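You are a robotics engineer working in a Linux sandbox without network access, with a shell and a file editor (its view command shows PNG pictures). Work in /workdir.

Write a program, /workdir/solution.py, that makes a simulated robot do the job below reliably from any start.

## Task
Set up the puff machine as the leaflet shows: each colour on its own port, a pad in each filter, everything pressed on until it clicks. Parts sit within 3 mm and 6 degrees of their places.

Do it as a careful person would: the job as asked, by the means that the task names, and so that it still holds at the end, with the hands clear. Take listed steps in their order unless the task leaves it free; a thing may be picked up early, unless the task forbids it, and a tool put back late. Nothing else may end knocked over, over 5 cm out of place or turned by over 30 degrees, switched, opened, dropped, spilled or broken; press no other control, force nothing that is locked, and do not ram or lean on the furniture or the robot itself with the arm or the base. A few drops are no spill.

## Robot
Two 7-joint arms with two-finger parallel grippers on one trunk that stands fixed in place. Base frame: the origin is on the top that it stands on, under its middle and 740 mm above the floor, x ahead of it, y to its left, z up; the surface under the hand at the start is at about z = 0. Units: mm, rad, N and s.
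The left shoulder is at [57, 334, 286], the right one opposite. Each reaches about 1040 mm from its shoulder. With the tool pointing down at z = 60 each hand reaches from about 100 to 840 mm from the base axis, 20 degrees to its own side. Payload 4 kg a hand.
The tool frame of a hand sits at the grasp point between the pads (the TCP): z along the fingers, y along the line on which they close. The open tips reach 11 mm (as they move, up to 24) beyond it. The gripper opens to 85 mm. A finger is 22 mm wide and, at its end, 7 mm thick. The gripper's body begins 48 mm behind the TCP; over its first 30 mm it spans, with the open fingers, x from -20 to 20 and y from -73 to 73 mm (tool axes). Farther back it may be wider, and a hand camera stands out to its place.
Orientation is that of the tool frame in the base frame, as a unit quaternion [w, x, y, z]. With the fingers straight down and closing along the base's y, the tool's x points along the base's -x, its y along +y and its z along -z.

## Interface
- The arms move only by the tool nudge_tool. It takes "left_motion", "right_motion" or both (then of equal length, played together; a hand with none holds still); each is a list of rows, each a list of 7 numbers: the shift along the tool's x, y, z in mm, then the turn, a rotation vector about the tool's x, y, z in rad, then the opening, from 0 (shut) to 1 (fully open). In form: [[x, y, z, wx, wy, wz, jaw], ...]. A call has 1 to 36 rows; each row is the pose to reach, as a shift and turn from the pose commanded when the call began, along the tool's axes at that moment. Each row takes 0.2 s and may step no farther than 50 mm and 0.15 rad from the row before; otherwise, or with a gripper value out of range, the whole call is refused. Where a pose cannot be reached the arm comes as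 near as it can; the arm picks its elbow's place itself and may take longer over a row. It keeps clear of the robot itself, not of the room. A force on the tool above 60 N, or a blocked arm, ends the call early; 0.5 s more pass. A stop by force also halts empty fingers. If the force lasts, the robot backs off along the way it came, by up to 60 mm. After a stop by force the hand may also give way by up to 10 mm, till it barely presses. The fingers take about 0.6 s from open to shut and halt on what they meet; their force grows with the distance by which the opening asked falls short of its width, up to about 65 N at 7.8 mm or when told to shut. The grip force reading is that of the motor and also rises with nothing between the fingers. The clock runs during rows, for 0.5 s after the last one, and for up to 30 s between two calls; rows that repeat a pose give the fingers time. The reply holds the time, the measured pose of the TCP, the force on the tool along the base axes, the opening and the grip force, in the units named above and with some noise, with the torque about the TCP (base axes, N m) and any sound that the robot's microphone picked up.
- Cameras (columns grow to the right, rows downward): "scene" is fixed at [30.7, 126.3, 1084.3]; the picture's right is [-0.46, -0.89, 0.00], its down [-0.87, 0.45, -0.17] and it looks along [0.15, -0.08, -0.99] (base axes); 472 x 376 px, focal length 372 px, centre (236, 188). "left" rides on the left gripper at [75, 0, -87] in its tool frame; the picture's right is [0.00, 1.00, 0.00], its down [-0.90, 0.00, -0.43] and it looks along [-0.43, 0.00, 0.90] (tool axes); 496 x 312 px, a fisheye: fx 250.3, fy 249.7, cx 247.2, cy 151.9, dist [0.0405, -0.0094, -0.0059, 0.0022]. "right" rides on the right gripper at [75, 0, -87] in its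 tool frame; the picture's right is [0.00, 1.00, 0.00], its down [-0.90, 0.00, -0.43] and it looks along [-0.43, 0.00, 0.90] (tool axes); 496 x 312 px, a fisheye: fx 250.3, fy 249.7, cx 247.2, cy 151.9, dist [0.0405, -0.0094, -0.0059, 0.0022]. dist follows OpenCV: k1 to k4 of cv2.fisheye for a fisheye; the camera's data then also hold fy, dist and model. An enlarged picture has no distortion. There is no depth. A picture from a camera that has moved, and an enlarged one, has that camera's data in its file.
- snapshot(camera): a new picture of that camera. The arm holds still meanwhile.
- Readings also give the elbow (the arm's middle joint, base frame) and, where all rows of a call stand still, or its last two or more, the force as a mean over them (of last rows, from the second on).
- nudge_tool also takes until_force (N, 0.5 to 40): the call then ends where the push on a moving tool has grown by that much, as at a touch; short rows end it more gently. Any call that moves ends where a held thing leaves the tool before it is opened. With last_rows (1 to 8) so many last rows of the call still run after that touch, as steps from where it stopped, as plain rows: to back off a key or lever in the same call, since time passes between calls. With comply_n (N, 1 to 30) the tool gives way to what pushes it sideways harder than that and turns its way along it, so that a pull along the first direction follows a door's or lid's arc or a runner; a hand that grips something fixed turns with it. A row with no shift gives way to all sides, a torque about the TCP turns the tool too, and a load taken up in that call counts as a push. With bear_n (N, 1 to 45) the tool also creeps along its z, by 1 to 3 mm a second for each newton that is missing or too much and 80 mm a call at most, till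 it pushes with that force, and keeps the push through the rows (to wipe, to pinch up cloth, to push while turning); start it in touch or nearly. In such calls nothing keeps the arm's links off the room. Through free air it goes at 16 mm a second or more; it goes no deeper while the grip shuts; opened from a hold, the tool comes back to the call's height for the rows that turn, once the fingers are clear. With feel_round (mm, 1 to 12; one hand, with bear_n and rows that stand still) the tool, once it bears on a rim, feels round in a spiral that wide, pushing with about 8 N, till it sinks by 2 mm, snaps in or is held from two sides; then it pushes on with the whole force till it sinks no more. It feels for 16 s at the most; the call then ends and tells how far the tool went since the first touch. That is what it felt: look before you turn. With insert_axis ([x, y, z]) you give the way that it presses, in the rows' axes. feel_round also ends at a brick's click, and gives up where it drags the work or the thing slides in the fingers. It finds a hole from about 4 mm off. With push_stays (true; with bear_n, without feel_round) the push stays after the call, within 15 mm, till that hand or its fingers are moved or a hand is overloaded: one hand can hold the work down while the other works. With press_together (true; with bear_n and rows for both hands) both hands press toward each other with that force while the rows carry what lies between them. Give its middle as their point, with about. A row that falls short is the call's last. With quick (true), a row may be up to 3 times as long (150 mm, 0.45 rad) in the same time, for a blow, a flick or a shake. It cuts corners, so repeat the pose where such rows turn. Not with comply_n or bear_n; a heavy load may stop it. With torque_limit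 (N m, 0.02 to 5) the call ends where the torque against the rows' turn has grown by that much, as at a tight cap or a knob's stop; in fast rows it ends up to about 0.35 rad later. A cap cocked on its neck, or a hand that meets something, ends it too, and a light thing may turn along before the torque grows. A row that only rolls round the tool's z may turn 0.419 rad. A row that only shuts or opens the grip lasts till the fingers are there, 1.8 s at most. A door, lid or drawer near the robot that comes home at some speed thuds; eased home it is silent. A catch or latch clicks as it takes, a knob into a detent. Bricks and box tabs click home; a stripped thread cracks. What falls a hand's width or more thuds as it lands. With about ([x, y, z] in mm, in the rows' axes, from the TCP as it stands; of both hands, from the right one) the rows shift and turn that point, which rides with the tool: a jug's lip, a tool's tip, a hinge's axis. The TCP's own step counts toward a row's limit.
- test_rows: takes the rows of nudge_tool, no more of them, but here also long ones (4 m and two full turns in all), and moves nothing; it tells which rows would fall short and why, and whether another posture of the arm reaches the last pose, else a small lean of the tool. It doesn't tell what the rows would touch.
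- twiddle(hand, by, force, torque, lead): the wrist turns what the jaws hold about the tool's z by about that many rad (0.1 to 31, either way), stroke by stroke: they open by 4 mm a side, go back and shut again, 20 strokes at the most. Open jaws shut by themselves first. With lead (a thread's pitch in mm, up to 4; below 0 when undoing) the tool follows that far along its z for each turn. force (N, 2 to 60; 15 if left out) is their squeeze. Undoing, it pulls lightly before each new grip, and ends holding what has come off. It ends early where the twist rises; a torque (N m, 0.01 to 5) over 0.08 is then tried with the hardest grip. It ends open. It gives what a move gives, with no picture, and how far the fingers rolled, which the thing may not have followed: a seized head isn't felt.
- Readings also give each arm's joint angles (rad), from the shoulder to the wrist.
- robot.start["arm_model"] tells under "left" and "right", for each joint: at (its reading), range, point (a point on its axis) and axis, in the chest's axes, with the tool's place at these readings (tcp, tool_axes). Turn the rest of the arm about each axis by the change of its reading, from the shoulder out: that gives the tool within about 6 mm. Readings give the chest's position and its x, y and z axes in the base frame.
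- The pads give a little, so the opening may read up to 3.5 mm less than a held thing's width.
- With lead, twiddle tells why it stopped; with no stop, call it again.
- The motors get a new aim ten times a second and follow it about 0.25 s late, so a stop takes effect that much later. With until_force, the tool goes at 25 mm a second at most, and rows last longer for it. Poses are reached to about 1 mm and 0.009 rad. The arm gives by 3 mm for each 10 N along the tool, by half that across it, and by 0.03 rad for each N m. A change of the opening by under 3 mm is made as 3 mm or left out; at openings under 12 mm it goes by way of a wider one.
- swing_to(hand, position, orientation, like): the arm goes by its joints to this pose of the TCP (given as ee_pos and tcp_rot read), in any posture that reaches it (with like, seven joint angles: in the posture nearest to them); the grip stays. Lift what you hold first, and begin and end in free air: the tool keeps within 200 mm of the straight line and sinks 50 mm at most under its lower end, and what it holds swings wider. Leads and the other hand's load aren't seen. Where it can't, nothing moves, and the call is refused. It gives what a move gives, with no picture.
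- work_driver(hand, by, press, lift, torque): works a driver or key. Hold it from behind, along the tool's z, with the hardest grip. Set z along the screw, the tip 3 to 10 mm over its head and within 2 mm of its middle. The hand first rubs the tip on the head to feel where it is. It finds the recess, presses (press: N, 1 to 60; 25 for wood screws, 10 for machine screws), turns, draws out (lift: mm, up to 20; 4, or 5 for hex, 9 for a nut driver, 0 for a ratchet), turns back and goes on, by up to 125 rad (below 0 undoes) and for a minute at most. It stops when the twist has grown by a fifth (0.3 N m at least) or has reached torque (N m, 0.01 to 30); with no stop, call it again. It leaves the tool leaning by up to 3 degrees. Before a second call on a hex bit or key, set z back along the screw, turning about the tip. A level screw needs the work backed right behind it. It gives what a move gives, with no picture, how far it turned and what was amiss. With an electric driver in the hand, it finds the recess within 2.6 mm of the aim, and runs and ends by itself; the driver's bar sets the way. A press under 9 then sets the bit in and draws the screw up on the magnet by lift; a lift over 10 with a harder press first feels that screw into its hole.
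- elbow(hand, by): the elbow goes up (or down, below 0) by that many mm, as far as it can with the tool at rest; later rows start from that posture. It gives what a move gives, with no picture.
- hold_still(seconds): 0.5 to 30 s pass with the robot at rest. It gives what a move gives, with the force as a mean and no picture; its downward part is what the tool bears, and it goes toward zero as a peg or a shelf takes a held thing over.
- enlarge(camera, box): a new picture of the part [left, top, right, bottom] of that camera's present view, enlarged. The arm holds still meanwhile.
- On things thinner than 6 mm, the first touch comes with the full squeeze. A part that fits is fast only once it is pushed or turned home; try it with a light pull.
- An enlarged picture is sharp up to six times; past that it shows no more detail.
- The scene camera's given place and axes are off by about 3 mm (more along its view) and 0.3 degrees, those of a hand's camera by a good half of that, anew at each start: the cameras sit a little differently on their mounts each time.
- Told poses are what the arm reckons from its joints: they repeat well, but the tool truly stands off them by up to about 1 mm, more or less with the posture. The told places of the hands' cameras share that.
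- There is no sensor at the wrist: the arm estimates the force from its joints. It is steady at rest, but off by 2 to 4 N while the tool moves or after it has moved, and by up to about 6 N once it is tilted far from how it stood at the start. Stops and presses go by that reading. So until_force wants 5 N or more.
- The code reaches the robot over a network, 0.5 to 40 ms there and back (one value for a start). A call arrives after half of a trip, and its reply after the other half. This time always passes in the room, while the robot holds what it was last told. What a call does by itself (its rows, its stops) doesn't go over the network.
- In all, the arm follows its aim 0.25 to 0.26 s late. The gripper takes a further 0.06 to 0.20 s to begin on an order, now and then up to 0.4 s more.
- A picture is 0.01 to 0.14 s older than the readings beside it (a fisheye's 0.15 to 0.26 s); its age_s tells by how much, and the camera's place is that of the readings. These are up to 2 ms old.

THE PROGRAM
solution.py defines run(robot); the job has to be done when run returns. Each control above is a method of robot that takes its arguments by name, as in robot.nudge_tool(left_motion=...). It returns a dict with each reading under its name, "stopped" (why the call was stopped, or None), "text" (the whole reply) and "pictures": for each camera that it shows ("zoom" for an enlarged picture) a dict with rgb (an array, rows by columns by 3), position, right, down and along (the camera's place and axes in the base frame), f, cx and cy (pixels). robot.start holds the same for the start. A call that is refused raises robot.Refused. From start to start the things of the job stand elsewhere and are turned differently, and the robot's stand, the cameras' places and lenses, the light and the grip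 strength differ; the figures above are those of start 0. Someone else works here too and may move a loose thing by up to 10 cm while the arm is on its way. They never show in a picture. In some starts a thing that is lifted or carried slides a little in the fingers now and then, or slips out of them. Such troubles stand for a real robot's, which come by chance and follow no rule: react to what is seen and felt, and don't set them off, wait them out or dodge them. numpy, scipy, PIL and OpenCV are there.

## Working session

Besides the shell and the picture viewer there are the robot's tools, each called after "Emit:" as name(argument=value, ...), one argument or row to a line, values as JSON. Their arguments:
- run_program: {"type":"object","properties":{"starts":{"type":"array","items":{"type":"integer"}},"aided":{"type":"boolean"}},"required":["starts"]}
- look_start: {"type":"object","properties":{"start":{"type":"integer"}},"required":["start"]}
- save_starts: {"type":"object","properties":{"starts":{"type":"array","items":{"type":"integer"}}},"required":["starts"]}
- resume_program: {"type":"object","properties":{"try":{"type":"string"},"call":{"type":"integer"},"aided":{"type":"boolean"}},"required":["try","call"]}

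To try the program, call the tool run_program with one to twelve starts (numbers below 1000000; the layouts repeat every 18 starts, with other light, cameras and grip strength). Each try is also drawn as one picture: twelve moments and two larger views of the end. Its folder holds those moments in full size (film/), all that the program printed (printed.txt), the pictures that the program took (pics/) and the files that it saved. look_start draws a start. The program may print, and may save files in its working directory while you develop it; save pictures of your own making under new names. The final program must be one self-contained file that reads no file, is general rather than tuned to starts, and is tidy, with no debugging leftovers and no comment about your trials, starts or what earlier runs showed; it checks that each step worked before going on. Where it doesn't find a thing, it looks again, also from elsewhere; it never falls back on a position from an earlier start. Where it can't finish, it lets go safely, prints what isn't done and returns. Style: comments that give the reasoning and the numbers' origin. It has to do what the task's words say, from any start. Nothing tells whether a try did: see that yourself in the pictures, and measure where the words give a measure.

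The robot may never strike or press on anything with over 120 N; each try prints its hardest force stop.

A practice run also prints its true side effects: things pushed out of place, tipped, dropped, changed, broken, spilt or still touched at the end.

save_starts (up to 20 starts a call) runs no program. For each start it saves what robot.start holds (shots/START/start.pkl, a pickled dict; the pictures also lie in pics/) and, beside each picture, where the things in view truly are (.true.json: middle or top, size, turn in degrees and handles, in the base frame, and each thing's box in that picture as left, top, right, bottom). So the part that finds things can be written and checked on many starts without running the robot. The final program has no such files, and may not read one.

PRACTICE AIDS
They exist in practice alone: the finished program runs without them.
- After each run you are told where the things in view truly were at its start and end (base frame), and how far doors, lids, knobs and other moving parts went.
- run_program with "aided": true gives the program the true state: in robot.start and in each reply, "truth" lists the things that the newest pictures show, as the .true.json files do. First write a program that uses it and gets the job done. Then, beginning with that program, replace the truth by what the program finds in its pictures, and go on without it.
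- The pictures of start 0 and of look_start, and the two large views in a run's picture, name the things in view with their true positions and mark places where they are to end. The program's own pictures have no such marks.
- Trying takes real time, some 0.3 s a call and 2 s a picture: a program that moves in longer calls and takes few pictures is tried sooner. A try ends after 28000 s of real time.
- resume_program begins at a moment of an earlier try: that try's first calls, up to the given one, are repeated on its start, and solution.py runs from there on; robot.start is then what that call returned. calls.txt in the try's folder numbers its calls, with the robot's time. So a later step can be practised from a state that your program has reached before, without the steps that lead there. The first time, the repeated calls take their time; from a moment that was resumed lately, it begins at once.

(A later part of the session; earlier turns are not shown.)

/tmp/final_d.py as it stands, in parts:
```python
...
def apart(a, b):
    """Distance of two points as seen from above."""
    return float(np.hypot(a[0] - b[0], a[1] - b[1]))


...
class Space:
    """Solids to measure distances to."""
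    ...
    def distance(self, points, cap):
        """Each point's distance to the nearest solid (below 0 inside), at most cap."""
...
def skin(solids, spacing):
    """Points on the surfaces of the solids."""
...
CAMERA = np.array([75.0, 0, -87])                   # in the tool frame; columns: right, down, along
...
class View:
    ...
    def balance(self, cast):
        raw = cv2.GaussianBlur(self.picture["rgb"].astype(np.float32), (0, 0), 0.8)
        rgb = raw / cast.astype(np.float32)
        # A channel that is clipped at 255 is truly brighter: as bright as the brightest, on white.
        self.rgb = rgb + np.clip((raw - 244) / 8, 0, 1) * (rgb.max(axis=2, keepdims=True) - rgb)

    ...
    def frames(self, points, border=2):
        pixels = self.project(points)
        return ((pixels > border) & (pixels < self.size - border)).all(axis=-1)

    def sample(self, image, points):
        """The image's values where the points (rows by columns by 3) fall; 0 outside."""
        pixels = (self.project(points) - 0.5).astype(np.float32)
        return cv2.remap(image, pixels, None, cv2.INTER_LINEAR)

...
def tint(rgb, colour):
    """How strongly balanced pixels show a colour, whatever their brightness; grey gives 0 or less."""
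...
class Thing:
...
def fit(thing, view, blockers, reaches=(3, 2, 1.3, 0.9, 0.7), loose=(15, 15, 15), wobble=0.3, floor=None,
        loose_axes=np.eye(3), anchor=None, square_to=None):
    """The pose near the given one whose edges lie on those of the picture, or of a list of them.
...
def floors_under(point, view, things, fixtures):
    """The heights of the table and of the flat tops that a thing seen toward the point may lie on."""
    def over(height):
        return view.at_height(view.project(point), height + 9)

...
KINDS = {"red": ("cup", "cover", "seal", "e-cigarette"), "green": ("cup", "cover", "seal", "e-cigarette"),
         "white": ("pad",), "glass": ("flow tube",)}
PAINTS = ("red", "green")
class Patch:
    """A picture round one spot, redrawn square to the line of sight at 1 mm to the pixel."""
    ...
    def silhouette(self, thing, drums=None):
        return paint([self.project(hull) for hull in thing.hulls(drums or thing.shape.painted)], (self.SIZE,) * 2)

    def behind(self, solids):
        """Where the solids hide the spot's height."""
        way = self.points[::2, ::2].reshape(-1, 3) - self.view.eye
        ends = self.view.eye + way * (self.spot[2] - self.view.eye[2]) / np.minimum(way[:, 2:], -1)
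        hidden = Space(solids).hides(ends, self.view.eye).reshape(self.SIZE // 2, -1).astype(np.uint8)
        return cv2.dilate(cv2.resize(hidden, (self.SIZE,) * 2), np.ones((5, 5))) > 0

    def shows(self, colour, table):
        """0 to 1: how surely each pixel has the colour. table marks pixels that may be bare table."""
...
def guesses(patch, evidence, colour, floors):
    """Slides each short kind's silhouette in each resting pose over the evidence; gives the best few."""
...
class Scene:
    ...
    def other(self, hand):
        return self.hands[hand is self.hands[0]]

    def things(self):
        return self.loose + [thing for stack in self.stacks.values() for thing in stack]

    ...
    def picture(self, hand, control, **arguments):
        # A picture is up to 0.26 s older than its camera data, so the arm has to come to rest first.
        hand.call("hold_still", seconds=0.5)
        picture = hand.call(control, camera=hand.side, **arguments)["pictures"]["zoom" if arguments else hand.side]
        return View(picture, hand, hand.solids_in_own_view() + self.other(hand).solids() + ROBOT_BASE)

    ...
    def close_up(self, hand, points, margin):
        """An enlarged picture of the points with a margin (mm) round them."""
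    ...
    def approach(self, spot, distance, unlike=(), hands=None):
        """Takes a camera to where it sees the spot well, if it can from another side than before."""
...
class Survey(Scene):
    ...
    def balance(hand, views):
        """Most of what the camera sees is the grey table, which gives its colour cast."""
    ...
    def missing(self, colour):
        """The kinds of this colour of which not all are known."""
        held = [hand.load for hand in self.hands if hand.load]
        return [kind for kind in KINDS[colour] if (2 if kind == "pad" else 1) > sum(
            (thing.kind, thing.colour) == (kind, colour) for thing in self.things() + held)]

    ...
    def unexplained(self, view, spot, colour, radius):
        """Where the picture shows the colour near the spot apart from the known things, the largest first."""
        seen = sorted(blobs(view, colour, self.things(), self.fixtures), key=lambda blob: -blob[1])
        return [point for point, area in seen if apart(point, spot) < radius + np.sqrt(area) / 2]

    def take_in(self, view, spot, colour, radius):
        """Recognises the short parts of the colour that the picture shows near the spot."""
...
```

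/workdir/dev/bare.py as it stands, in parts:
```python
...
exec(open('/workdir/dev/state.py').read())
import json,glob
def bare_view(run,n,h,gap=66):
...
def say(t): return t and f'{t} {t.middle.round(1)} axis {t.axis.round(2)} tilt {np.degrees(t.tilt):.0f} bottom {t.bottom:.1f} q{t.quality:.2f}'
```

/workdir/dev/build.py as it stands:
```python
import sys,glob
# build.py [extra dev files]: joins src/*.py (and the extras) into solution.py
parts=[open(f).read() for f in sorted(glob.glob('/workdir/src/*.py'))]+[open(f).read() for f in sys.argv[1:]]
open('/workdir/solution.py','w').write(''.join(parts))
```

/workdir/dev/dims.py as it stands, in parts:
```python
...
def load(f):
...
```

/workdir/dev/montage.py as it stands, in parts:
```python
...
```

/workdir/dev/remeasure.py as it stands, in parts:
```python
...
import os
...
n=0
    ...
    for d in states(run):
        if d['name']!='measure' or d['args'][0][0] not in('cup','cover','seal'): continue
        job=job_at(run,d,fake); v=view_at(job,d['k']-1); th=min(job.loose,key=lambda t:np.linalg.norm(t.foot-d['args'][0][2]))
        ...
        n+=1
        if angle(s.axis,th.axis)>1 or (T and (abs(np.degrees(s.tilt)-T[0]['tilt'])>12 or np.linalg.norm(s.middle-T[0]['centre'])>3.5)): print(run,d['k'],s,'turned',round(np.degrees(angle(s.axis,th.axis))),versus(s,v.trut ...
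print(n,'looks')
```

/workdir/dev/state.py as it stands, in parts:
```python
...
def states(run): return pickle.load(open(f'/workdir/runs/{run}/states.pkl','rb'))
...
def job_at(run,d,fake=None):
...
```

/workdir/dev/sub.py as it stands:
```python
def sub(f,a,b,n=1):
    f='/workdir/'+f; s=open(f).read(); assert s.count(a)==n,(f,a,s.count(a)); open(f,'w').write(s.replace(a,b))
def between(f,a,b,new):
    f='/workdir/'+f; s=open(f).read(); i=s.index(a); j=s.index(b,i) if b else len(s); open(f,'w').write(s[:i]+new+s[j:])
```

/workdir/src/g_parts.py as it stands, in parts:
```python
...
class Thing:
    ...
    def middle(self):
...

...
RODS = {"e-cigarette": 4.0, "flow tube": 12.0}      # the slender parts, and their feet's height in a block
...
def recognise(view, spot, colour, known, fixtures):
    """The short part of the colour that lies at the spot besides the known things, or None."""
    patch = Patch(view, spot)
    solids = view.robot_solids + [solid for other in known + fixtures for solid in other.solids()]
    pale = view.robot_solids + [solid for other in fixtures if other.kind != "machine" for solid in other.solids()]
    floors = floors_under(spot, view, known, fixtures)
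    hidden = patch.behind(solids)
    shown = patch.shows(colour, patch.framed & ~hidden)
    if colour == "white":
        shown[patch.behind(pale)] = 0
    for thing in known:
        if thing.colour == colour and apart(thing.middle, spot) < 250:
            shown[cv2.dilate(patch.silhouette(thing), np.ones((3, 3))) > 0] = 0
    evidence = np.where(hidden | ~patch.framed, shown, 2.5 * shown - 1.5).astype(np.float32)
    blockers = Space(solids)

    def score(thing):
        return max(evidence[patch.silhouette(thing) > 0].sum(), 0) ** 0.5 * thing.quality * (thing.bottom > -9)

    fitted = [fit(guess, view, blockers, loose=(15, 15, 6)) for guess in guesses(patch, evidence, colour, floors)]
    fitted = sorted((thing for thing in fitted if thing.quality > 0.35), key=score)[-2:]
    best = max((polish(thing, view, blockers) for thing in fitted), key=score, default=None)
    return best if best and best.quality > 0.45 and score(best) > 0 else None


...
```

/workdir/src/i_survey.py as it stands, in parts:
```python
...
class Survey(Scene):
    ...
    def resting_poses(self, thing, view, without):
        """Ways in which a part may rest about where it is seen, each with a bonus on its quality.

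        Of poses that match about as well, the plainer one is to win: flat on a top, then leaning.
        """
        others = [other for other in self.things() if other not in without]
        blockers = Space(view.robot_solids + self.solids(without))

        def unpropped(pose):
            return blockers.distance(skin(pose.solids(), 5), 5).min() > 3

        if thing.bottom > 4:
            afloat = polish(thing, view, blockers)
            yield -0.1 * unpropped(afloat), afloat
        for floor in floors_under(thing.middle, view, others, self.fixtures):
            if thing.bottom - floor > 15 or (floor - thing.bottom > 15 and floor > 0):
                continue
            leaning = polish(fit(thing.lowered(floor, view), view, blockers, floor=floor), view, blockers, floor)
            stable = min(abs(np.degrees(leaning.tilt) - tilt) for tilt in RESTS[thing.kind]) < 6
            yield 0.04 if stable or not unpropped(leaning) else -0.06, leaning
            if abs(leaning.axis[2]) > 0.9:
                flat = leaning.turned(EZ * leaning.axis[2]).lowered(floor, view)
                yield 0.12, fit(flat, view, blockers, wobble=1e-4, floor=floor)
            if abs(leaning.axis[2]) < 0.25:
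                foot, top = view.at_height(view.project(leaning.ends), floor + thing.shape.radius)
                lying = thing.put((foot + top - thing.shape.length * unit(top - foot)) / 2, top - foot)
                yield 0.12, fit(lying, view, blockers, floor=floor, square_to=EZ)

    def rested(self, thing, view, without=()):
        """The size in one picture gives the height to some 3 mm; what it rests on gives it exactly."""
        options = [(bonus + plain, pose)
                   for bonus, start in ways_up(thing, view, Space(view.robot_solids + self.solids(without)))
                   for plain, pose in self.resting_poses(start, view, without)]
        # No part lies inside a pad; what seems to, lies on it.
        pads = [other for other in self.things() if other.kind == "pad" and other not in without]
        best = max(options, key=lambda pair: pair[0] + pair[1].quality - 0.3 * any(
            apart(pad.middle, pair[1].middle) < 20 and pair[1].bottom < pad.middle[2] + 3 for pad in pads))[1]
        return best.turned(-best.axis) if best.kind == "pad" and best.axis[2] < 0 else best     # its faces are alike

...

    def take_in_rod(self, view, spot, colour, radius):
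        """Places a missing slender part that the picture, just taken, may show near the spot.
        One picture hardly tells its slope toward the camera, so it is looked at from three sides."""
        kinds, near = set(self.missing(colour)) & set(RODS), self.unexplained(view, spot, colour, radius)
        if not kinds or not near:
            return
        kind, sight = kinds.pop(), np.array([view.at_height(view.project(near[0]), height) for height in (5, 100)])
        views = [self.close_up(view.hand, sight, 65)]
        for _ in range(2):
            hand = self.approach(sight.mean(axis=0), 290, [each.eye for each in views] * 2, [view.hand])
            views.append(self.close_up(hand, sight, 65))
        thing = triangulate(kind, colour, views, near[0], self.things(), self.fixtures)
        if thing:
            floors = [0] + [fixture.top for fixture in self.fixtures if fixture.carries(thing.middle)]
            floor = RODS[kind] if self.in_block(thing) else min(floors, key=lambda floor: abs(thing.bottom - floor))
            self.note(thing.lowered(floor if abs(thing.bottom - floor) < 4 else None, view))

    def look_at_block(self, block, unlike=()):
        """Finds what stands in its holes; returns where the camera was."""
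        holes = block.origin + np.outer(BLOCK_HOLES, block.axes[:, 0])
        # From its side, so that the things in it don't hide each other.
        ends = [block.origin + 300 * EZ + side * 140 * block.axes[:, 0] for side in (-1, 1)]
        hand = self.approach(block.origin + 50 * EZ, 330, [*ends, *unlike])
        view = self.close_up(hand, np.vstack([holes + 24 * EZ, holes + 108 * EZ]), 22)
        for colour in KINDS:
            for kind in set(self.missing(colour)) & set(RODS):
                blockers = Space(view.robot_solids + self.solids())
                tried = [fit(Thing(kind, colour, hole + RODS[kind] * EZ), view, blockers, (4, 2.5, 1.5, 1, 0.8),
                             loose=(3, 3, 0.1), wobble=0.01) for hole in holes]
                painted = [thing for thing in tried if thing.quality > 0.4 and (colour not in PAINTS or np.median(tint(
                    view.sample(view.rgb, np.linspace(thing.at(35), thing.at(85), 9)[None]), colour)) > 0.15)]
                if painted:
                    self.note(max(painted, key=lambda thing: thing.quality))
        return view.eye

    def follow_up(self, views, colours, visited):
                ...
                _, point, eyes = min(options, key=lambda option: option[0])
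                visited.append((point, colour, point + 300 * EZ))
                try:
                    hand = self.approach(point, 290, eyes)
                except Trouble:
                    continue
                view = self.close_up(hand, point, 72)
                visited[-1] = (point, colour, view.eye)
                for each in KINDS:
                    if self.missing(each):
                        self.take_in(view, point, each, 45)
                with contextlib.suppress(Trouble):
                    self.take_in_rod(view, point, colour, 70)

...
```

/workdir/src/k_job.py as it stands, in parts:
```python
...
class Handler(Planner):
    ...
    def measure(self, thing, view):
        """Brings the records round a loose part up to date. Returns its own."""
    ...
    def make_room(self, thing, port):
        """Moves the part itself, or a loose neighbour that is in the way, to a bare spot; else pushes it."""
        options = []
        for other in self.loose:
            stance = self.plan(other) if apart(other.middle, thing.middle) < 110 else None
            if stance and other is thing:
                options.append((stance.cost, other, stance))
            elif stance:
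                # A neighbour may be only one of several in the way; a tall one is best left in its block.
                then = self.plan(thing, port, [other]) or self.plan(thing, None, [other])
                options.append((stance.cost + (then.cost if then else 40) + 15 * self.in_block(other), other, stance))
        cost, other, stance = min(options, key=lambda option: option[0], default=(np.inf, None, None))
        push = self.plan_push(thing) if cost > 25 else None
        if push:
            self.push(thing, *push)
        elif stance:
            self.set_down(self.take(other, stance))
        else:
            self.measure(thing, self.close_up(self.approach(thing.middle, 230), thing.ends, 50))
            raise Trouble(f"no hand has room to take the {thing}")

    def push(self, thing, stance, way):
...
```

```bash
cd /workdir; cat > dev/onpad.py <<'E'
# close-ups of the seal that lies on a pad (layout 1)
exec(open('/workdir/dev/bare.py').read())
d=[d for d in states('020_start1') if d['name']=='attempt'][0]; job=job_at('020_start1',d)
near=lambda: [t for t in job.loose if apart(t.middle,np.array([360,120,0]))<60]
def clear():
    for t in near(): job.loose.remove(t)
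def view(R,n,gap=85):
    p=json.load(open(glob.glob(f'/workdir/runs/{R}/pics/{n:03d}_*.json')[0])); h=job.hands[0]; h.camera_error=np.zeros(6); h.colour_cast=np.ones(3)
    v=bare_view(R,n,h,gap); px=v.picture['rgb'].reshape(-1,3).astype(float)+1; v.balance(np.median(px/px.mean(1,keepdims=True),0)); return v
def show(*s): print(*s,' | '.join(say(t) for t in sorted(near(),key=str)),flush=True)
def looks():
    for R in ('020_start1','024_start1009','027_start6013','029_start7021','030_start8011'):
        for f in sorted(glob.glob(f'/workdir/runs/{R}/pics/*_zoom.json')):
            n=int(f.split('/')[-1][:3]); v=view(R,n)
            P=np.array([[361,112,23.],[367,121,14]])
            if v.frames(P,60).all() and np.linalg.norm(v.eye-P[0])<330 and tint(v.sample(v.rgb,P[None])[0],'red')[0]>.1: yield R,n,v
E
cat > /tmp/c8.py <<'E'
exec(open('/workdir/dev/onpad.py').read())
for R,n,v in looks():
    clear(); p=np.array([362,118,14.])
    for c in KINDS:
        if job.missing(c): job.take_in(v,p,c,45)
    show(R[4:],n,(v.eye-p).round())
E
python /tmp/c8.py
```

```text
start1 130 [125.  18. 261.] red seal [354.5 112.9   9.4] axis [-0.03 -1.   -0.  ] tilt 90 bottom 0.0 q0.67
start1 235 [-70. -64. 209.] pad [369.4 120.1   7. ] axis [-0. -0.  1.] tilt 0 bottom 0.0 q0.80 | red seal [364.5 111.4  21.3] axis [-0.   -1.    0.02] tilt 89 bottom 11.8 q0.91
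start1 240 [   2. -118.  177.] pad [369.4 120.9   7. ] axis [ 0. -0.  1.] tilt 0 bottom 0.0 q0.69 | red seal [363.6 113.   21.1] axis [ 0.01 -1.    0.03] tilt 88 bottom 11.6 q0.89
start1009 201 [124.  17. 262.] pad [366.4 118.1   7. ] axis [0. 0. 1.] tilt 0 bottom -0.0 q0.67 | red seal [354.5 107.8   9.9] axis [-0.01 -1.   -0.04] tilt 93 bottom 0.0 q0.77
start1009 305 [-88. -11. 192.] pad [371.2 118.7   7. ] axis [ 0. -0.  1.] tilt 0 bottom -0.0 q0.80 | red seal [367.8 109.5  18.4] axis [-0.04 -1.    0.08] tilt 85 bottom 8.8 q0.92
start1009 311 [   0. -118.  177.] pad [368.  124.4   7. ] axis [ 0. -0.  1.] tilt 0 bottom -0.0 q0.69 | red seal [362.3 118.3  18.6] axis [-0.   -1.    0.02] tilt 89 bottom 9.1 q0.89
start6013 128 [120.  23. 262.] pad [368.9 119.8   7. ] axis [0. 0. 1.] tilt 0 bottom -0.0 q0.65 | red seal [357.3 109.1  10.1] axis [-0.   -1.   -0.06] tilt 93 bottom 0.0 q0.72
start6013 236 [ 95.  85. 139.] pad [366.3 123.9   7. ] axis [-0.  0.  1.] tilt 0 bottom 0.0 q0.66 | red seal [359.5 113.9  22.3] axis [-0.04 -1.   -0.03] tilt 92 bottom 12.4 q0.91
start7021 130 [125.  16. 261.] red seal [352.3 110.8   9.4] axis [-0.04 -1.   -0.  ] tilt 90 bottom 0.0 q0.68
start7021 147 [ 89. -84. 261.] pad [366.5 123.6   7. ] axis [ 0. -0.  1.] tilt 0 bottom 0.0 q0.76 | red seal [356.3 118.6   9.4] axis [ 0.04 -1.   -0.  ] tilt 90 bottom 0.0 q0.68
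start7021 163 [-110.   50.  261.] pad [370.2 120.3   7. ] axis [-0. -0.  1.] tilt 0 bottom 0.0 q0.74 | red seal [367.8 109.3  15.5] axis [ 0.02 -1.   -0.03] tilt 92 bottom 5.7 q0.91
start7021 261 [ 94.  84. 138.] pad [368.  125.7  20.5] axis [-0.87 -0.09  0.48] tilt 61 bottom -0.0 q0.47 | red seal [360.9 115.8  24. ] axis [-0.04 -1.   -0.05] tilt 93 bottom 14.0 q0.91
start7021 299 [-90.   5. 199.] pad [355.1 134.9   7. ] axis [-0. -0.  1.] tilt 0 bottom 0.0 q0.76 | red seal [353.2 124.6  20. ] axis [ 0.13 -0.99 -0.04] tilt 92 bottom 10.1 q0.91
start8011 130 [122.  18. 262.] red seal [354.2 112.    9.4] axis [-0. -1. -0.] tilt 90 bottom 0.0 q0.85
start8011 262 [ 92.  83. 138.] pad [367.4 119.5   7. ] axis [-0. -0.  1.] tilt 0 bottom -0.0 q0.60 | red seal [357.  106.7  16.6] axis [-0.03 -1.   -0.02] tilt 91 bottom 7.0 q0.91
```

```bash
cd /workdir; cat > /tmp/c9.py <<'E'
exec(open('/workdir/dev/onpad.py').read())
T=[]
for R,n in (('020_start1',130),('029_start7021',130),('029_start7021',261),('030_start8011',130),('030_start8011',276),('030_start8011',279)):
    v=view(R,n); clear(); p=np.array([358,125,14.]); job.take_in(v,p,'red',45); show(R,n)
    B=job.unexplained(v,p,'white',45); print('  blobs',[b.round() for b in B])
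    spot=B[0] if B else p
    known,fixtures=job.things(),job.fixtures
    patch = Patch(v, spot)
    solids = v.robot_solids + [solid for other in known + fixtures for solid in other.solids()]
    pale = v.robot_solids + [solid for other in fixtures if other.kind != "machine" for solid in other.solids()]
    floors = floors_under(spot, v, known, fixtures)
    hidden = patch.behind(solids)
    shown = patch.shows('white', patch.framed & ~hidden); shown[patch.behind(pale)] = 0
    evidence = np.where(hidden | ~patch.framed, shown, 2.5 * shown - 1.5).astype(np.float32)
    blockers = Space(solids)
    for g in guesses(patch,evidence,'white',floors):
        f=fit(g,v,blockers,loose=(15,15,6)); print('    ',say(g),'->',say(f), round(evidence[patch.silhouette(f)>0].sum()))
    T.append(np.vstack([u8(patch.rgb[60:180,60:180,::-1]),cv2.cvtColor(u8(evidence[60:180,60:180],100,150),cv2.COLOR_GRAY2BGR)]))
cv2.imwrite('/tmp/a.png',cv2.resize(np.hstack(T),None,fx=1.8,fy=1.8))
E
python /tmp/c9.py
```

```text
020_start1 130 red seal [354.5 112.9   9.4] axis [-0.03 -1.   -0.  ] tilt 90 bottom 0.0 q0.67
  blobs [array([330.,  89.,  14.]), array([370., 128.,  14.])]
     pad [364.5 123.4  19.9] axis [-0.81  0.59  0.  ] tilt 90 bottom -0.0 q0.00 -> pad [365.4 124.2  19.2] axis [-0.84  0.55 -0.01] tilt 91 bottom -0.8 q0.23 19
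     pad [353.3 131.6  19.9] axis [ 0.81 -0.59  0.  ] tilt 90 bottom -0.0 q0.00 -> pad [352.5 130.7  19.5] axis [ 0.8 -0.6  0. ] tilt 90 bottom -0.5 q0.19 24
029_start7021 130 red seal [352.3 110.8   9.4] axis [-0.04 -1.   -0.  ] tilt 90 bottom 0.0 q0.68
  blobs [array([331.,  87.,  14.]), array([369., 127.,  14.])]
     pad [365.1 122.3  20. ] axis [-0.81  0.59  0.  ] tilt 90 bottom 0.0 q0.00 -> pad [366.  120.9  22.8] axis [-0.82  0.57 -0.04] tilt 92 bottom 2.6 q0.38 71
     pad [353.8 130.4  20. ] axis [ 0.81 -0.59  0.  ] tilt 90 bottom 0.0 q0.00 -> pad [353.8 126.   19.7] axis [ 0.89 -0.44  0.08] tilt 85 bottom -0.7 q0.30 71
029_start7021 261 red seal [360.9 115.8  24. ] axis [-0.04 -1.   -0.05] tilt 93 bottom 14.0 q0.91
  blobs [array([330.,  90.,  14.]), array([369., 131.,  14.])]
     pad [367.  127.4  19.9] axis [-0.98  0.21  0.  ] tilt 90 bottom -0.0 q0.00 -> pad [367.4 127.7  20.7] axis [-0.98  0.2  -0.03] tilt 92 bottom 0.6 q0.36 48
     pad [353.4 130.3  19.9] axis [ 0.98 -0.21  0.  ] tilt 90 bottom -0.0 q0.00 -> pad [354.1 127.7  21.2] axis [ 0.99 -0.16 -0.  ] tilt 90 bottom 1.3 q0.35 158
030_start8011 130 red seal [354.2 112.    9.4] axis [-0. -1. -0.] tilt 90 bottom 0.0 q0.85
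  blobs [array([327.,  88.,  14.]), array([370., 128.,  14.])]
030_start8011 276 red seal [344.5 132.2   9.4] axis [ 0.08 -1.    0.  ] tilt 90 bottom 0.0 q0.87
  blobs [array([354., 142.,  14.])]
     pad [350.  136.6   7. ] axis [0. 0. 1.] tilt 0 bottom -0.0 q0.00 -> pad [349.7 138.7   2.7] axis [-0.    0.01  1.  ] tilt 0 bottom -4.4 q0.84 263
     pad [350.4 133.7  13.7] axis [0.12 0.36 0.93] tilt 22 bottom 0.0 q0.00 -> pad [349.8 138.4   3.2] axis [-0.    0.02  1.  ] tilt 1 bottom -4.2 q0.86 274
     pad [352.5 133.7  13.7] axis [-0.34 -0.15  0.93] tilt 22 bottom 0.0 q0.00 -> pad [351.2 133.8  12.4] axis [-0.12 -0.05  0.99] tilt 7 bottom 2.9 q0.59 222
     pad [352.4 131.7  19.9] axis [-0.1   0.99  0.  ] tilt 90 bottom -0.0 q0.00 -> pad [350.8 132.9  18.8] axis [-0.16  0.99 -0.02] tilt 91 bottom -1.3 q0.37 200
     pad [350.9 145.5  19.9] axis [ 0.1  -0.99  0.  ] tilt 90 bottom -0.0 q0.00 -> pad [349.9 143.9  21.9] axis [ 0.13 -0.99  0.01] tilt 90 bottom 1.9 q0.28 187
030_start8011 279 red seal [343.  123.7   9.4] axis [ 0.05 -1.   -0.  ] tilt 90 bottom 0.0 q0.86
  blobs [array([354., 145.,  14.])]
     pad [354.3 142.6  19.9] axis [0.5  0.87 0.  ] tilt 90 bottom -0.0 q0.00 -> pad [354.  141.3  17.6] axis [0.49 0.87 0.08] tilt 85 bottom -2.8 q0.43 127
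     pad [361.3 154.6  19.9] axis [-0.5  -0.87  0.  ] tilt 90 bottom -0.0 q0.00 -> pad [362.  155.1  21.8] axis [-0.53 -0.85  0.08] tilt 85 bottom 1.4 q0.40 160
     pad [356.5 145.8  13.7] axis [-0.19 -0.32  0.93] tilt 22 bottom 0.0 q0.00 -> pad [354.9 143.7  13.2] axis [-0.09 -0.16  0.98] tilt 10 bottom 2.8 q0.60 109
```

View /tmp/a.png

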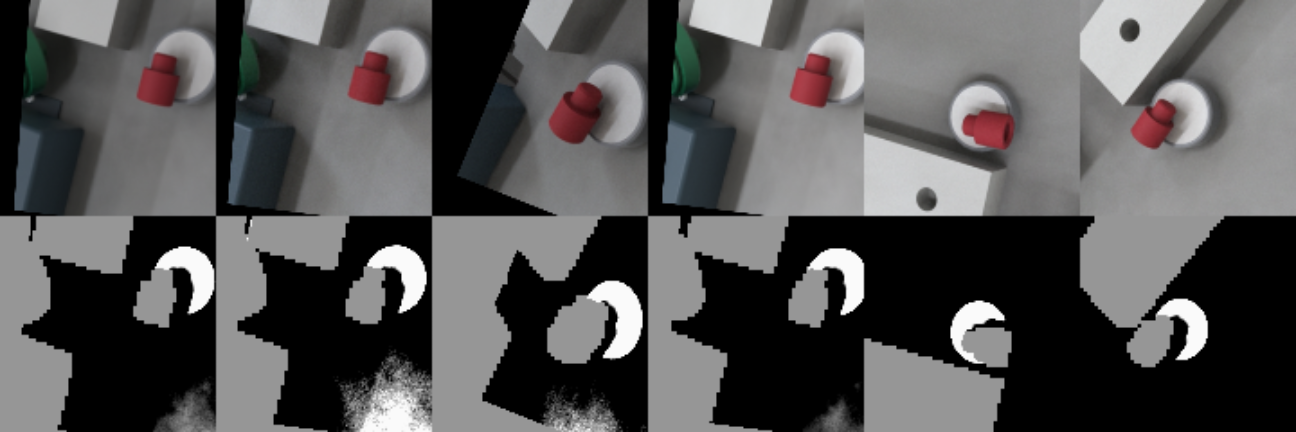

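```bash
cd /workdir; cat > /tmp/e.py <<'E'
exec(open('/workdir/dev/sub.py').read())
sub('src/g_parts.py','''    for thing in known:
        if thing.colour == colour and apart(thing.middle, spot) < 250:
            shown[cv2.dilate(patch.silhouette(thing), np.ones((3, 3))) > 0] = 0
    evidence''','''    for thing in known:
        if thing.colour == colour and apart(thing.middle, spot) < 250:
            shown[cv2.dilate(patch.silhouette(thing), np.ones((3, 3))) > 0] = 0
        elif colour == "white" and apart(thing.middle, spot) < 80:
            # In its shadow, up to 10 mm wide, a pad is as grey as the table.
            hidden |= cv2.dilate(patch.silhouette(thing), np.ones((21, 21))) > 0
    evidence''')
sub('src/i_survey.py','''    def take_in_rod(self''','''    def sort_out(self, view):
        """A part that lies on a wider one may have been placed without knowing of that, or hidden
        some of it unawares. So each such pair in view is measured once more."""
        for upper, lower in itertools.permutations([thing for thing in self.loose if thing.kind not in RODS], 2):
            if (upper in self.loose and lower in self.loose and view.frames(lower.middle, 30)
                    and (upper.kind == "seal" != lower.kind or upper.middle[2] > lower.middle[2] + 5 and lower.kind != "seal")
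                    and apart(upper.middle, lower.middle) < lower.shape.radius + 5):
                for thing in (upper, lower):
                    self.loose.remove(thing)
                    self.take_in(view, thing.middle, thing.colour, 35)
                    if thing.kind in self.missing(thing.colour) and not any(
                            str(other) == str(thing) and apart(other.middle, thing.middle) < 35 for other in self.loose):
                        self.loose.append(thing)

    def take_in_rod(self''')
E
python /tmp/e.py; sed -i 's/^    show(R\[4:\],n,(v.eye-p).round())/    show(R[4:],n,(v.eye-p).round()); job.sort_out(v); show("     ->")/' /tmp/c8.py; python /tmp/c8.py
```

```text
start1 130 [125.  18. 261.] pad [367.3 121.5  14.8] axis [-0.38  0.23  0.9 ] tilt 26 bottom -0.0 q0.50 | red seal [354.5 112.9   9.4] axis [-0.03 -1.   -0.  ] tilt 90 bottom 0.0 q0.67
     -> pad [367. 123.   7.] axis [-0. -0.  1.] tilt 0 bottom -0.0 q0.65 | red seal [353.9 112.4   9.4] axis [ 0.01 -1.   -0.  ] tilt 90 bottom 0.0 q0.80
start1 235 [-70. -64. 209.] pad [369.4 120.1   7. ] axis [-0. -0.  1.] tilt 0 bottom 0.0 q0.80 | red seal [364.5 111.4  21.3] axis [-0.   -1.    0.02] tilt 89 bottom 11.8 q0.91
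     -> pad [369.4 120.1   7. ] axis [-0. -0.  1.] tilt 0 bottom 0.0 q0.80 | red seal [363.8 110.8  23.4] axis [ 0. -1. -0.] tilt 90 bottom 14.0 q0.92
start1 240 [   2. -118.  177.] pad [369.4 120.9   7. ] axis [ 0. -0.  1.] tilt 0 bottom 0.0 q0.69 | red seal [363.6 113.   21.1] axis [ 0.01 -1.    0.03] tilt 88 bottom 11.6 q0.89
     -> pad [369.5 120.9   7. ] axis [ 0. -0.  1.] tilt 0 bottom 0.0 q0.68 | red seal [363.7 111.5  23.4] axis [-0.01 -1.    0.  ] tilt 90 bottom 14.0 q0.84
start1009 201 [124.  17. 262.] pad [366.4 118.1   7. ] axis [0. 0. 1.] tilt 0 bottom -0.0 q0.67 | red seal [354.5 107.8   9.9] axis [-0.01 -1.   -0.04] tilt 93 bottom 0.0 q0.77
     -> pad [366.4 118.1   7. ] axis [0. 0. 1.] tilt 0 bottom -0.0 q0.70 | red seal [361.  109.   23.4] axis [-0. -1.  0.] tilt 90 bottom 14.0 q0.70
start1009 305 [-88. -11. 192.] pad [371.2 118.7   7. ] axis [ 0. -0.  1.] tilt 0 bottom -0.0 q0.80 | red seal [367.8 109.5  18.4] axis [-0.04 -1.    0.08] tilt 85 bottom 8.8 q0.92
     -> pad [371.2 118.7   7. ] axis [ 0. -0.  1.] tilt 0 bottom -0.0 q0.80 | red seal [365.4 109.8  23.4] axis [-0. -1.  0.] tilt 90 bottom 14.0 q0.80
start1009 311 [   0. -118.  177.] pad [368.  124.4   7. ] axis [ 0. -0.  1.] tilt 0 bottom -0.0 q0.70 | red seal [362.3 118.3  18.6] axis [-0.   -1.    0.02] tilt 89 bottom 9.1 q0.89
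     -> pad [368.  124.4   7. ] axis [ 0. -0.  1.] tilt 0 bottom -0.0 q0.68 | red seal [362.1 115.4  23.4] axis [ 0.02 -1.    0.  ] tilt 90 bottom 14.0 q0.72
start6013 128 [120.  23. 262.] pad [368.9 119.8   7. ] axis [0. 0. 1.] tilt 0 bottom -0.0 q0.65 | red seal [357.3 109.1  10.1] axis [-0.   -1.   -0.06] tilt 93 bottom 0.0 q0.72
     -> pad [369.1 118.3  14.7] axis [-0.38  0.22  0.9 ] tilt 26 bottom 0.0 q0.62 | red seal [361.4 110.2  19.6] axis [ 0.01 -1.    0.03] tilt 88 bottom 10.1 q0.87
start6013 236 [ 95.  85. 139.] pad [366.3 123.9   7. ] axis [-0.  0.  1.] tilt 0 bottom 0.0 q0.66 | red seal [359.5 113.9  22.3] axis [-0.04 -1.   -0.03] tilt 92 bottom 12.4 q0.91
     -> pad [366.3 123.9   7. ] axis [-0.  0.  1.] tilt 0 bottom 0.0 q0.66 | red seal [360.3 114.8  23.4] axis [-0.01 -1.   -0.  ] tilt 90 bottom 14.0 q0.87
start7021 130 [125.  16. 261.] pad [366.  119.6  14.7] axis [-0.43  0.11  0.9 ] tilt 26 bottom -0.0 q0.56 | red seal [352.3 110.8   9.4] axis [-0.04 -1.   -0.  ] tilt 90 bottom 0.0 q0.68
     -> pad [365.2 121.1   7. ] axis [0. 0. 1.] tilt 0 bottom 0.0 q0.69 | red seal [351.9 110.4   9.4] axis [ 0.01 -1.   -0.  ] tilt 90 bottom 0.0 q0.78
start7021 147 [ 89. -84. 261.] pad [366.5 123.6   7. ] axis [ 0. -0.  1.] tilt 0 bottom 0.0 q0.76 | red seal [356.3 118.6   9.4] axis [ 0.04 -1.   -0.  ] tilt 90 bottom 0.0 q0.68
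     -> pad [366.5 123.6   7. ] axis [ 0. -0.  1.] tilt 0 bottom 0.0 q0.77 | red seal [361.  114.6  23.4] axis [-0.01 -1.   -0.  ] tilt 90 bottom 14.0 q0.73
start7021 163 [-110.   50.  261.] pad [370.2 120.3   7. ] axis [-0. -0.  1.] tilt 0 bottom 0.0 q0.74 | red seal [367.8 109.3  15.5] axis [ 0.02 -1.   -0.03] tilt 92 bottom 5.7 q0.91
     -> pad [370.2 120.3   7. ] axis [-0. -0.  1.] tilt 0 bottom 0.0 q0.74 | red seal [364.4 110.9  23.4] axis [ 0. -1.  0.] tilt 90 bottom 14.0 q0.78
start7021 261 [ 94.  84. 138.] pad [366.8 124.8   7. ] axis [-0.  0.  1.] tilt 0 bottom 0.0 q0.66 | red seal [360.9 115.8  24. ] axis [-0.04 -1.   -0.05] tilt 93 bottom 14.0 q0.91
     -> pad [366.6 124.9   7.7] axis [0.03 0.02 1.  ] tilt 2 bottom -0.0 q0.74 | red seal [360.5 115.3  23.4] axis [-0.01 -1.   -0.  ] tilt 90 bottom 14.0 q0.91
start7021 299 [-90.   5. 199.] pad [355.1 134.9   7. ] axis [-0. -0.  1.] tilt 0 bottom 0.0 q0.76 | red seal [353.2 124.6  20. ] axis [ 0.13 -0.99 -0.04] tilt 92 bottom 10.1 q0.91
     -> pad [355.1 134.9   7. ] axis [-0. -0.  1.] tilt 0 bottom 0.0 q0.76 | red seal [351.8 124.5  23.4] axis [ 0.11 -0.99 -0.  ] tilt 90 bottom 14.0 q0.86
start8011 130 [122.  18. 262.] pad [367.3 121.9   8.1] axis [-0.05  0.02  1.  ] tilt 3 bottom -0.0 q0.66 | red seal [354.2 112.    9.4] axis [-0. -1. -0.] tilt 90 bottom 0.0 q0.85
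     -> pad [367.3 121.8   8.1] axis [-0.05  0.03  1.  ] tilt 3 bottom -0.0 q0.70 | red seal [361.8 113.1  24.8] axis [ 0.08 -0.99  0.11] tilt 84 bottom 15.0 q0.72
start8011 262 [ 92.  83. 138.] pad [367.4 119.5   7. ] axis [-0. -0.  1.] tilt 0 bottom -0.0 q0.61 | red seal [357.  106.7  16.6] axis [-0.03 -1.   -0.02] tilt 91 bottom 7.0 q0.91
     -> pad [367.4 119.5   7. ] axis [-0. -0.  1.] tilt 0 bottom -0.0 q0.57 | red seal [351.1 100.4   9.4] axis [-0.01 -1.   -0.  ] tilt 90 bottom 0.0 q0.76
```

```bash
cd /workdir; cat > /tmp/e.py <<'E'
exec(open('/workdir/dev/sub.py').read())
between('src/i_survey.py','    def sort_out(self','    def take_in_rod(self','''    def sort_out(self, view):
        """Of parts that lie on each other, each was placed without knowing what hides or bears it.
        So those in view are recognised again in turn, twice over."""
        for _ in range(2):
            short = sorted((thing for thing in self.loose if thing.kind not in RODS and view.frames(thing.middle, 30)),
                           key=lambda thing: thing.shape.radius)
            piled = {thing for narrow, wide in itertools.combinations(short, 2) for thing in (narrow, wide)
                     if apart(narrow.middle, wide.middle) < wide.shape.radius + 8}
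            for thing in short:
                if thing in piled and thing in self.loose:
                    count = len(self.loose)
                    self.loose.remove(thing)
                    self.take_in(view, thing.middle, thing.colour, 35)
                    if len(self.loose) < count:
                        self.loose.append(thing)

''')
sub('src/i_survey.py','''        pads = [other for other in self.things() if other.kind == "pad" and other not in without]
        best = max(options, key=lambda pair: pair[0] + pair[1].quality - 0.3 * any(
            apart(pad.middle, pair[1].middle) < 20 and pair[1].bottom < pad.middle[2] + 3 for pad in pads))[1]
''','''        pads = [Space(other.solids()) for other in self.things() if other.kind == "pad" and other not in without]
        best = max(options, key=lambda pair: pair[0] + pair[1].quality - 0.3 * any(
            pad.distance(skin(pair[1].solids(), 3), 5).min() < -2.5 for pad in pads))[1]
''')
sub('src/i_survey.py','if abs(leaning.axis[2]) > 0.9:','if abs(leaning.axis[2]) > 0.8:')
E
python /tmp/e.py; python /tmp/c8.py | grep -- '->'
```

```text
     -> pad [367. 123.   7.] axis [-0. -0.  1.] tilt 0 bottom -0.0 q0.67 | red seal [361.5 114.1  23.4] axis [ 0. -1.  0.] tilt 90 bottom 14.0 q0.70
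     -> pad [369.4 120.1   7. ] axis [-0. -0.  1.] tilt 0 bottom 0.0 q0.80 | red seal [363.8 110.8  23.4] axis [ 0. -1. -0.] tilt 90 bottom 14.0 q0.92
     -> pad [369.5 120.9   7. ] axis [ 0. -0.  1.] tilt 0 bottom 0.0 q0.68 | red seal [363.7 111.5  23.4] axis [-0.01 -1.    0.  ] tilt 90 bottom 14.0 q0.84
     -> pad [366.4 118.1   7. ] axis [0. 0. 1.] tilt 0 bottom -0.0 q0.70 | red seal [361.  109.   23.4] axis [-0. -1.  0.] tilt 90 bottom 14.0 q0.70
     -> pad [371.2 118.7   7. ] axis [ 0. -0.  1.] tilt 0 bottom -0.0 q0.80 | red seal [365.4 109.8  23.4] axis [-0. -1.  0.] tilt 90 bottom 14.0 q0.80
     -> pad [368.  124.4   7. ] axis [ 0. -0.  1.] tilt 0 bottom -0.0 q0.68 | red seal [362.1 115.4  23.4] axis [ 0.02 -1.    0.  ] tilt 90 bottom 14.0 q0.72
     -> pad [368.9 119.8   7. ] axis [0. 0. 1.] tilt 0 bottom -0.0 q0.68 | red seal [363.3 110.9  23.4] axis [ 0. -1.  0.] tilt 90 bottom 14.0 q0.73
     -> pad [366.3 123.9   7. ] axis [-0.  0.  1.] tilt 0 bottom 0.0 q0.66 | red seal [360.3 114.8  23.4] axis [-0.01 -1.   -0.  ] tilt 90 bottom 14.0 q0.87
     -> pad [365.2 121.1   7. ] axis [0. 0. 1.] tilt 0 bottom 0.0 q0.70 | red seal [359.6 112.1  23.4] axis [ 0.01 -1.    0.  ] tilt 90 bottom 14.0 q0.73
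     -> pad [366.5 123.6   7. ] axis [ 0. -0.  1.] tilt 0 bottom 0.0 q0.77 | red seal [361.  114.6  23.4] axis [-0.01 -1.   -0.  ] tilt 90 bottom 14.0 q0.73
     -> pad [370.2 120.3   7. ] axis [-0. -0.  1.] tilt 0 bottom 0.0 q0.74 | red seal [364.4 110.9  23.4] axis [ 0. -1.  0.] tilt 90 bottom 14.0 q0.78
     -> pad [366.8 124.8   7. ] axis [-0.  0.  1.] tilt 0 bottom 0.0 q0.67 | red seal [361.2 116.1  24.4] axis [-0. -1. -0.] tilt 90 bottom 15.0 q0.90
     -> pad [355.1 134.9   7. ] axis [-0. -0.  1.] tilt 0 bottom 0.0 q0.76 | red seal [351.8 124.5  23.4] axis [ 0.11 -0.99 -0.  ] tilt 90 bottom 14.0 q0.86
     -> pad [367.3 121.8   8.1] axis [-0.05  0.03  1.  ] tilt 3 bottom -0.0 q0.70 | red seal [361.8 113.1  24.8] axis [ 0.08 -0.99  0.11] tilt 84 bottom 15.0 q0.72
     -> pad [367.4 119.5   7. ] axis [-0.  0.  1.] tilt 0 bottom 0.0 q0.60 | red seal [363.8 113.5  26.2] axis [-0.23 -0.94 -0.26] tilt 105 bottom 14.0 q0.64
```

```bash
cd /workdir; cat > /tmp/e.py <<'E'
exec(open('/workdir/dev/sub.py').read())
sub('src/i_survey.py','''    def take_in_rod(self''','''    def take_in_all(self, view, spot, radius):
        """Brings the records of the short parts near the spot up to date. White may be mere sheen,
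        so it counts only while a pad is missing."""
        for colour in KINDS:
            if colour in PAINTS or self.missing(colour):
                self.take_in(view, spot, colour, radius)
        self.sort_out(view)

    def take_in_rod(self''')
sub('src/i_survey.py','''                for each in KINDS:
                    if self.missing(each):
                        self.take_in(view, point, each, 45)
''','''                self.take_in_all(view, point, 45)
''')
sub('src/i_survey.py','''        for colour in KINDS:
            if colour in PAINTS or self.missing(colour):
                self.take_in(view, spot, colour, 60)
''','''        self.take_in_all(view, spot, 60)
''')
sub('src/k_job.py','''        for colour in KINDS:
            if colour in PAINTS or thing.kind in self.missing(colour):
                self.take_in(view, thing.middle, colour, 70)
''','''        self.take_in_all(view, thing.middle, 70)
''')
sub('src/k_job.py','''        else:
            self.measure(thing, self.close_up(self.approach(thing.middle, 230), thing.ends, 50))
''','''        else:       # a look from another side may show more room
            eyes = [position + axes @ CAMERA for position, axes in (hand.pose for hand in self.hands)]
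            self.measure(thing, self.close_up(self.approach(thing.middle, 230, eyes), thing.ends, 50))
''')
E
python /tmp/e.py; sed -i "s/if d\['name'\]!='measure' or d\['args'\]\[0\]\[0\] not in('cup','cover','seal')/if d['name']!='measure' or d['args'][0][0] not in('cup','cover','seal','pad')/; s/        if angle(s.axis,th.axis)>1 or/        T=sorted(T,key=lambda t:np.linalg.norm(t['centre']-s.middle))\n        if angle(s.axis,th.axis)>1 or/" dev/remeasure.py
(OMP_NUM_THREADS=1 python dev/remeasure.py 0 2 > /tmp/r0.txt 2>&1 & OMP_NUM_THREADS=1 python dev/remeasure.py 1 2 > /tmp/r1.txt 2>&1; wait); cat /tmp/r0.txt /tmp/r1.txt
```

```text
020_start1 276 the green cover is no longer where it was [ -7. -80.   1.]
020_start6 132 the red cup is no longer where it was [ 16. -69.   0.]
021_start0 402 pad turned 0 q0.78 tilt 0.0/180 d[-0.5, 0.5, 0.0]
022_start10 247 the red cover is no longer where it was [-43.  72.   1.]
022_start12 138 the red cup is no longer where it was [-17.  66.   1.]
023_start9 171 the green cup is no longer where it was [27. 67.  1.]
025_start16 317 red seal turned 180 q0.73 tilt 0.0/0 d[-1.3, -1.6, -0.5]
025_start16 337 the red seal is no longer where it was [-1. 66.  2.]
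025_start908 368 green seal turned 52 q0.66 tilt 72.2/90 d[0.7, -0.7, 1.0]
028_start6026 234 the red cover is no longer where it was [ 36. -10.   1.]
165 looks
021_start4 399 the green cover is no longer where it was [ 31. -32. -12.]
022_start11 235 the pad is no longer where it was [162. 211.  68.]
022_start14 166 the green cup is no longer where it was [ 40. -80.   0.]
023_start12 247 pad turned 0 q0.78 tilt 0.0/180 d[-0.0, 0.8, -0.0]
023_start12 251 pad turned 0 q0.82 tilt 0.0/180 d[-0.1, 0.9, 0.0]
028_start6018 236 the red cover is no longer where it was [ 10. -94.   1.]
161 looks
```

```bash
cd /workdir; diff -r /tmp/src_c src | grep -c '^[<>]'; grep -n "take_in_all\|sort_out" src/*.py; grep -n "def filled" -B1 -A6 src/d_arm.py; grep -n "measure\|pad" runs/022_start11/trace.txt | sed -n 1,14p | cut -c1-220; ls runs/030_start8010/pics | grep png | tr '\n' ' '
```

```text
113
src/i_survey.py:199:    def sort_out(self, view):
src/i_survey.py:215:    def take_in_all(self, view, spot, radius):
src/i_survey.py:221:        self.sort_out(view)
src/i_survey.py:283:                self.take_in_all(view, point, 45)
src/i_survey.py:318:        self.take_in_all(view, spot, 60)
src/k_job.py:25:        self.take_in_all(view, thing.middle, 70)
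57-    @property
58:    def filled(self):
59-        """Whether the fingers have something as wide as the hold between them."""
60-        least = max(self.hold.opening + 0.5, self.hold.gap - 4.5)
61-        return least < self.gap < self.hold.width + 2.5 and self.reading("grip_force") > 3
62-
63-    def joints(self, positions, axes):
64-        """Joint angles for poses, and a cost that is infinite out of reach and grows near limits."""
12:   pad q0.81 tilt 0/0 d[-0.5, -0.9, -0.0]
13:   pad q0.77 tilt 0/0 d[-0.3, -1.5, 0.0]
34:  [203] seen pad q0.83 tilt 0/0 d[-0.1, -0.3, 0.0]
35:  [199] took pad right slant 0.2 lean 0 gap 39.5 open 56 cost 2.8 foot [ 0.3  0.  29.2]
36:  [212] load slant 0.2 foot [ 0.7 -0.4 29.7] gap 39.5 pad q0.91 tilt 0/1 d[-0.2, 0.2, -0.6]
40:  [217] inspect pad q0.94 tilt 0/1 d[-0.0, 0.4, -29.9] [0.6 1.1 0.1] [264.0, 41.0, 160.0]
41:[199..219] done ('pad', 'red') t 404.5
42:  [225] seen pad q0.87 tilt 0/0 d[-0.3, -1.4, 0.0]
43:[..230] TROUBLE the fingers shut to 36.5 mm on the pad
44:[..235] TROUBLE the pad is no longer where it was
45:  [249] seen pad q0.79 tilt 0/0 d[-0.1, -1.1, -0.0]
46:  [245] took pad left slant -0.1 lean 0 gap 39.5 open 56 cost 3.2 foot [-0.1  0.  29.6]
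47:  [258] load slant -0.2 foot [ 0.1  1.1 29.7] gap 39.5 pad q0.91 tilt 0/0 d[-1.0, -0.8, -0.8]
51:  [263] inspect pad q0.94 tilt 0/0 d[-0.9, -1.4, 0.2] [-0.1 -0.4  0.2] [265.0, 128.0, 75.0]
000_left.png 000_right.png 000_scene.png 016_left.png 019_left.png 023_left.png 027_left.png 035_right.png 039_right.png 042_right.png 046_right.png 053_zoom.png 056_zoom.png 060_zoom.png 065_zoom.png 068_zoom.png 072_zoom.png 074_right.png 081_zoom.png 084_zoom.png 088_zoom.png 091_zoom.png 095_zoom.png 098_zoom.png 100_left.png 104_zoom.png 108_zoom.png 111_zoom.png 115_zoom.png 119_zoom.png 122_zoom.png 126_zoom.png 132_zoom.png 137_zoom.png 142_zoom.png 146_zoom.png 156_zoom.png 174_zoom.png 179_zoom.png 189_zoom.png 210_zoom.png 214_zoom.png 224_zoom.png 231_zoom.png 238_zoom.png 248_zoom.png 256_zoom.png 260_zoom.png 267_zoom.png 276_zoom.png 284_zoom.png 288_zoom.png 297_zoom.png 312_zoom.png 316_zoom.png 326_zoom.png 340_zoom.png 347_zoom.png 356_zoom.png 378_zoom.png 385_zoom.png 394_zoom.png 420_zoom.png 424_zoom.png 434_zoom.png 450_zoom.png 457_zoom.png 466_zoom.png 480_zoom.png 486_zoom.png 495_zoom.png 512_zoom.png 516_zoom.png 
```

```bash
cd /workdir; python dev/montage.py 030_start8010 4 300 214 224 231 238 248 256 260 267 276 284 297 326; python dev/build.py; python -c "import ast;ast.parse(open('solution.py').read())"; awk 'length>120' solution.py; cp solution.py /tmp/final_e.py
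```

```text
(no output)
```

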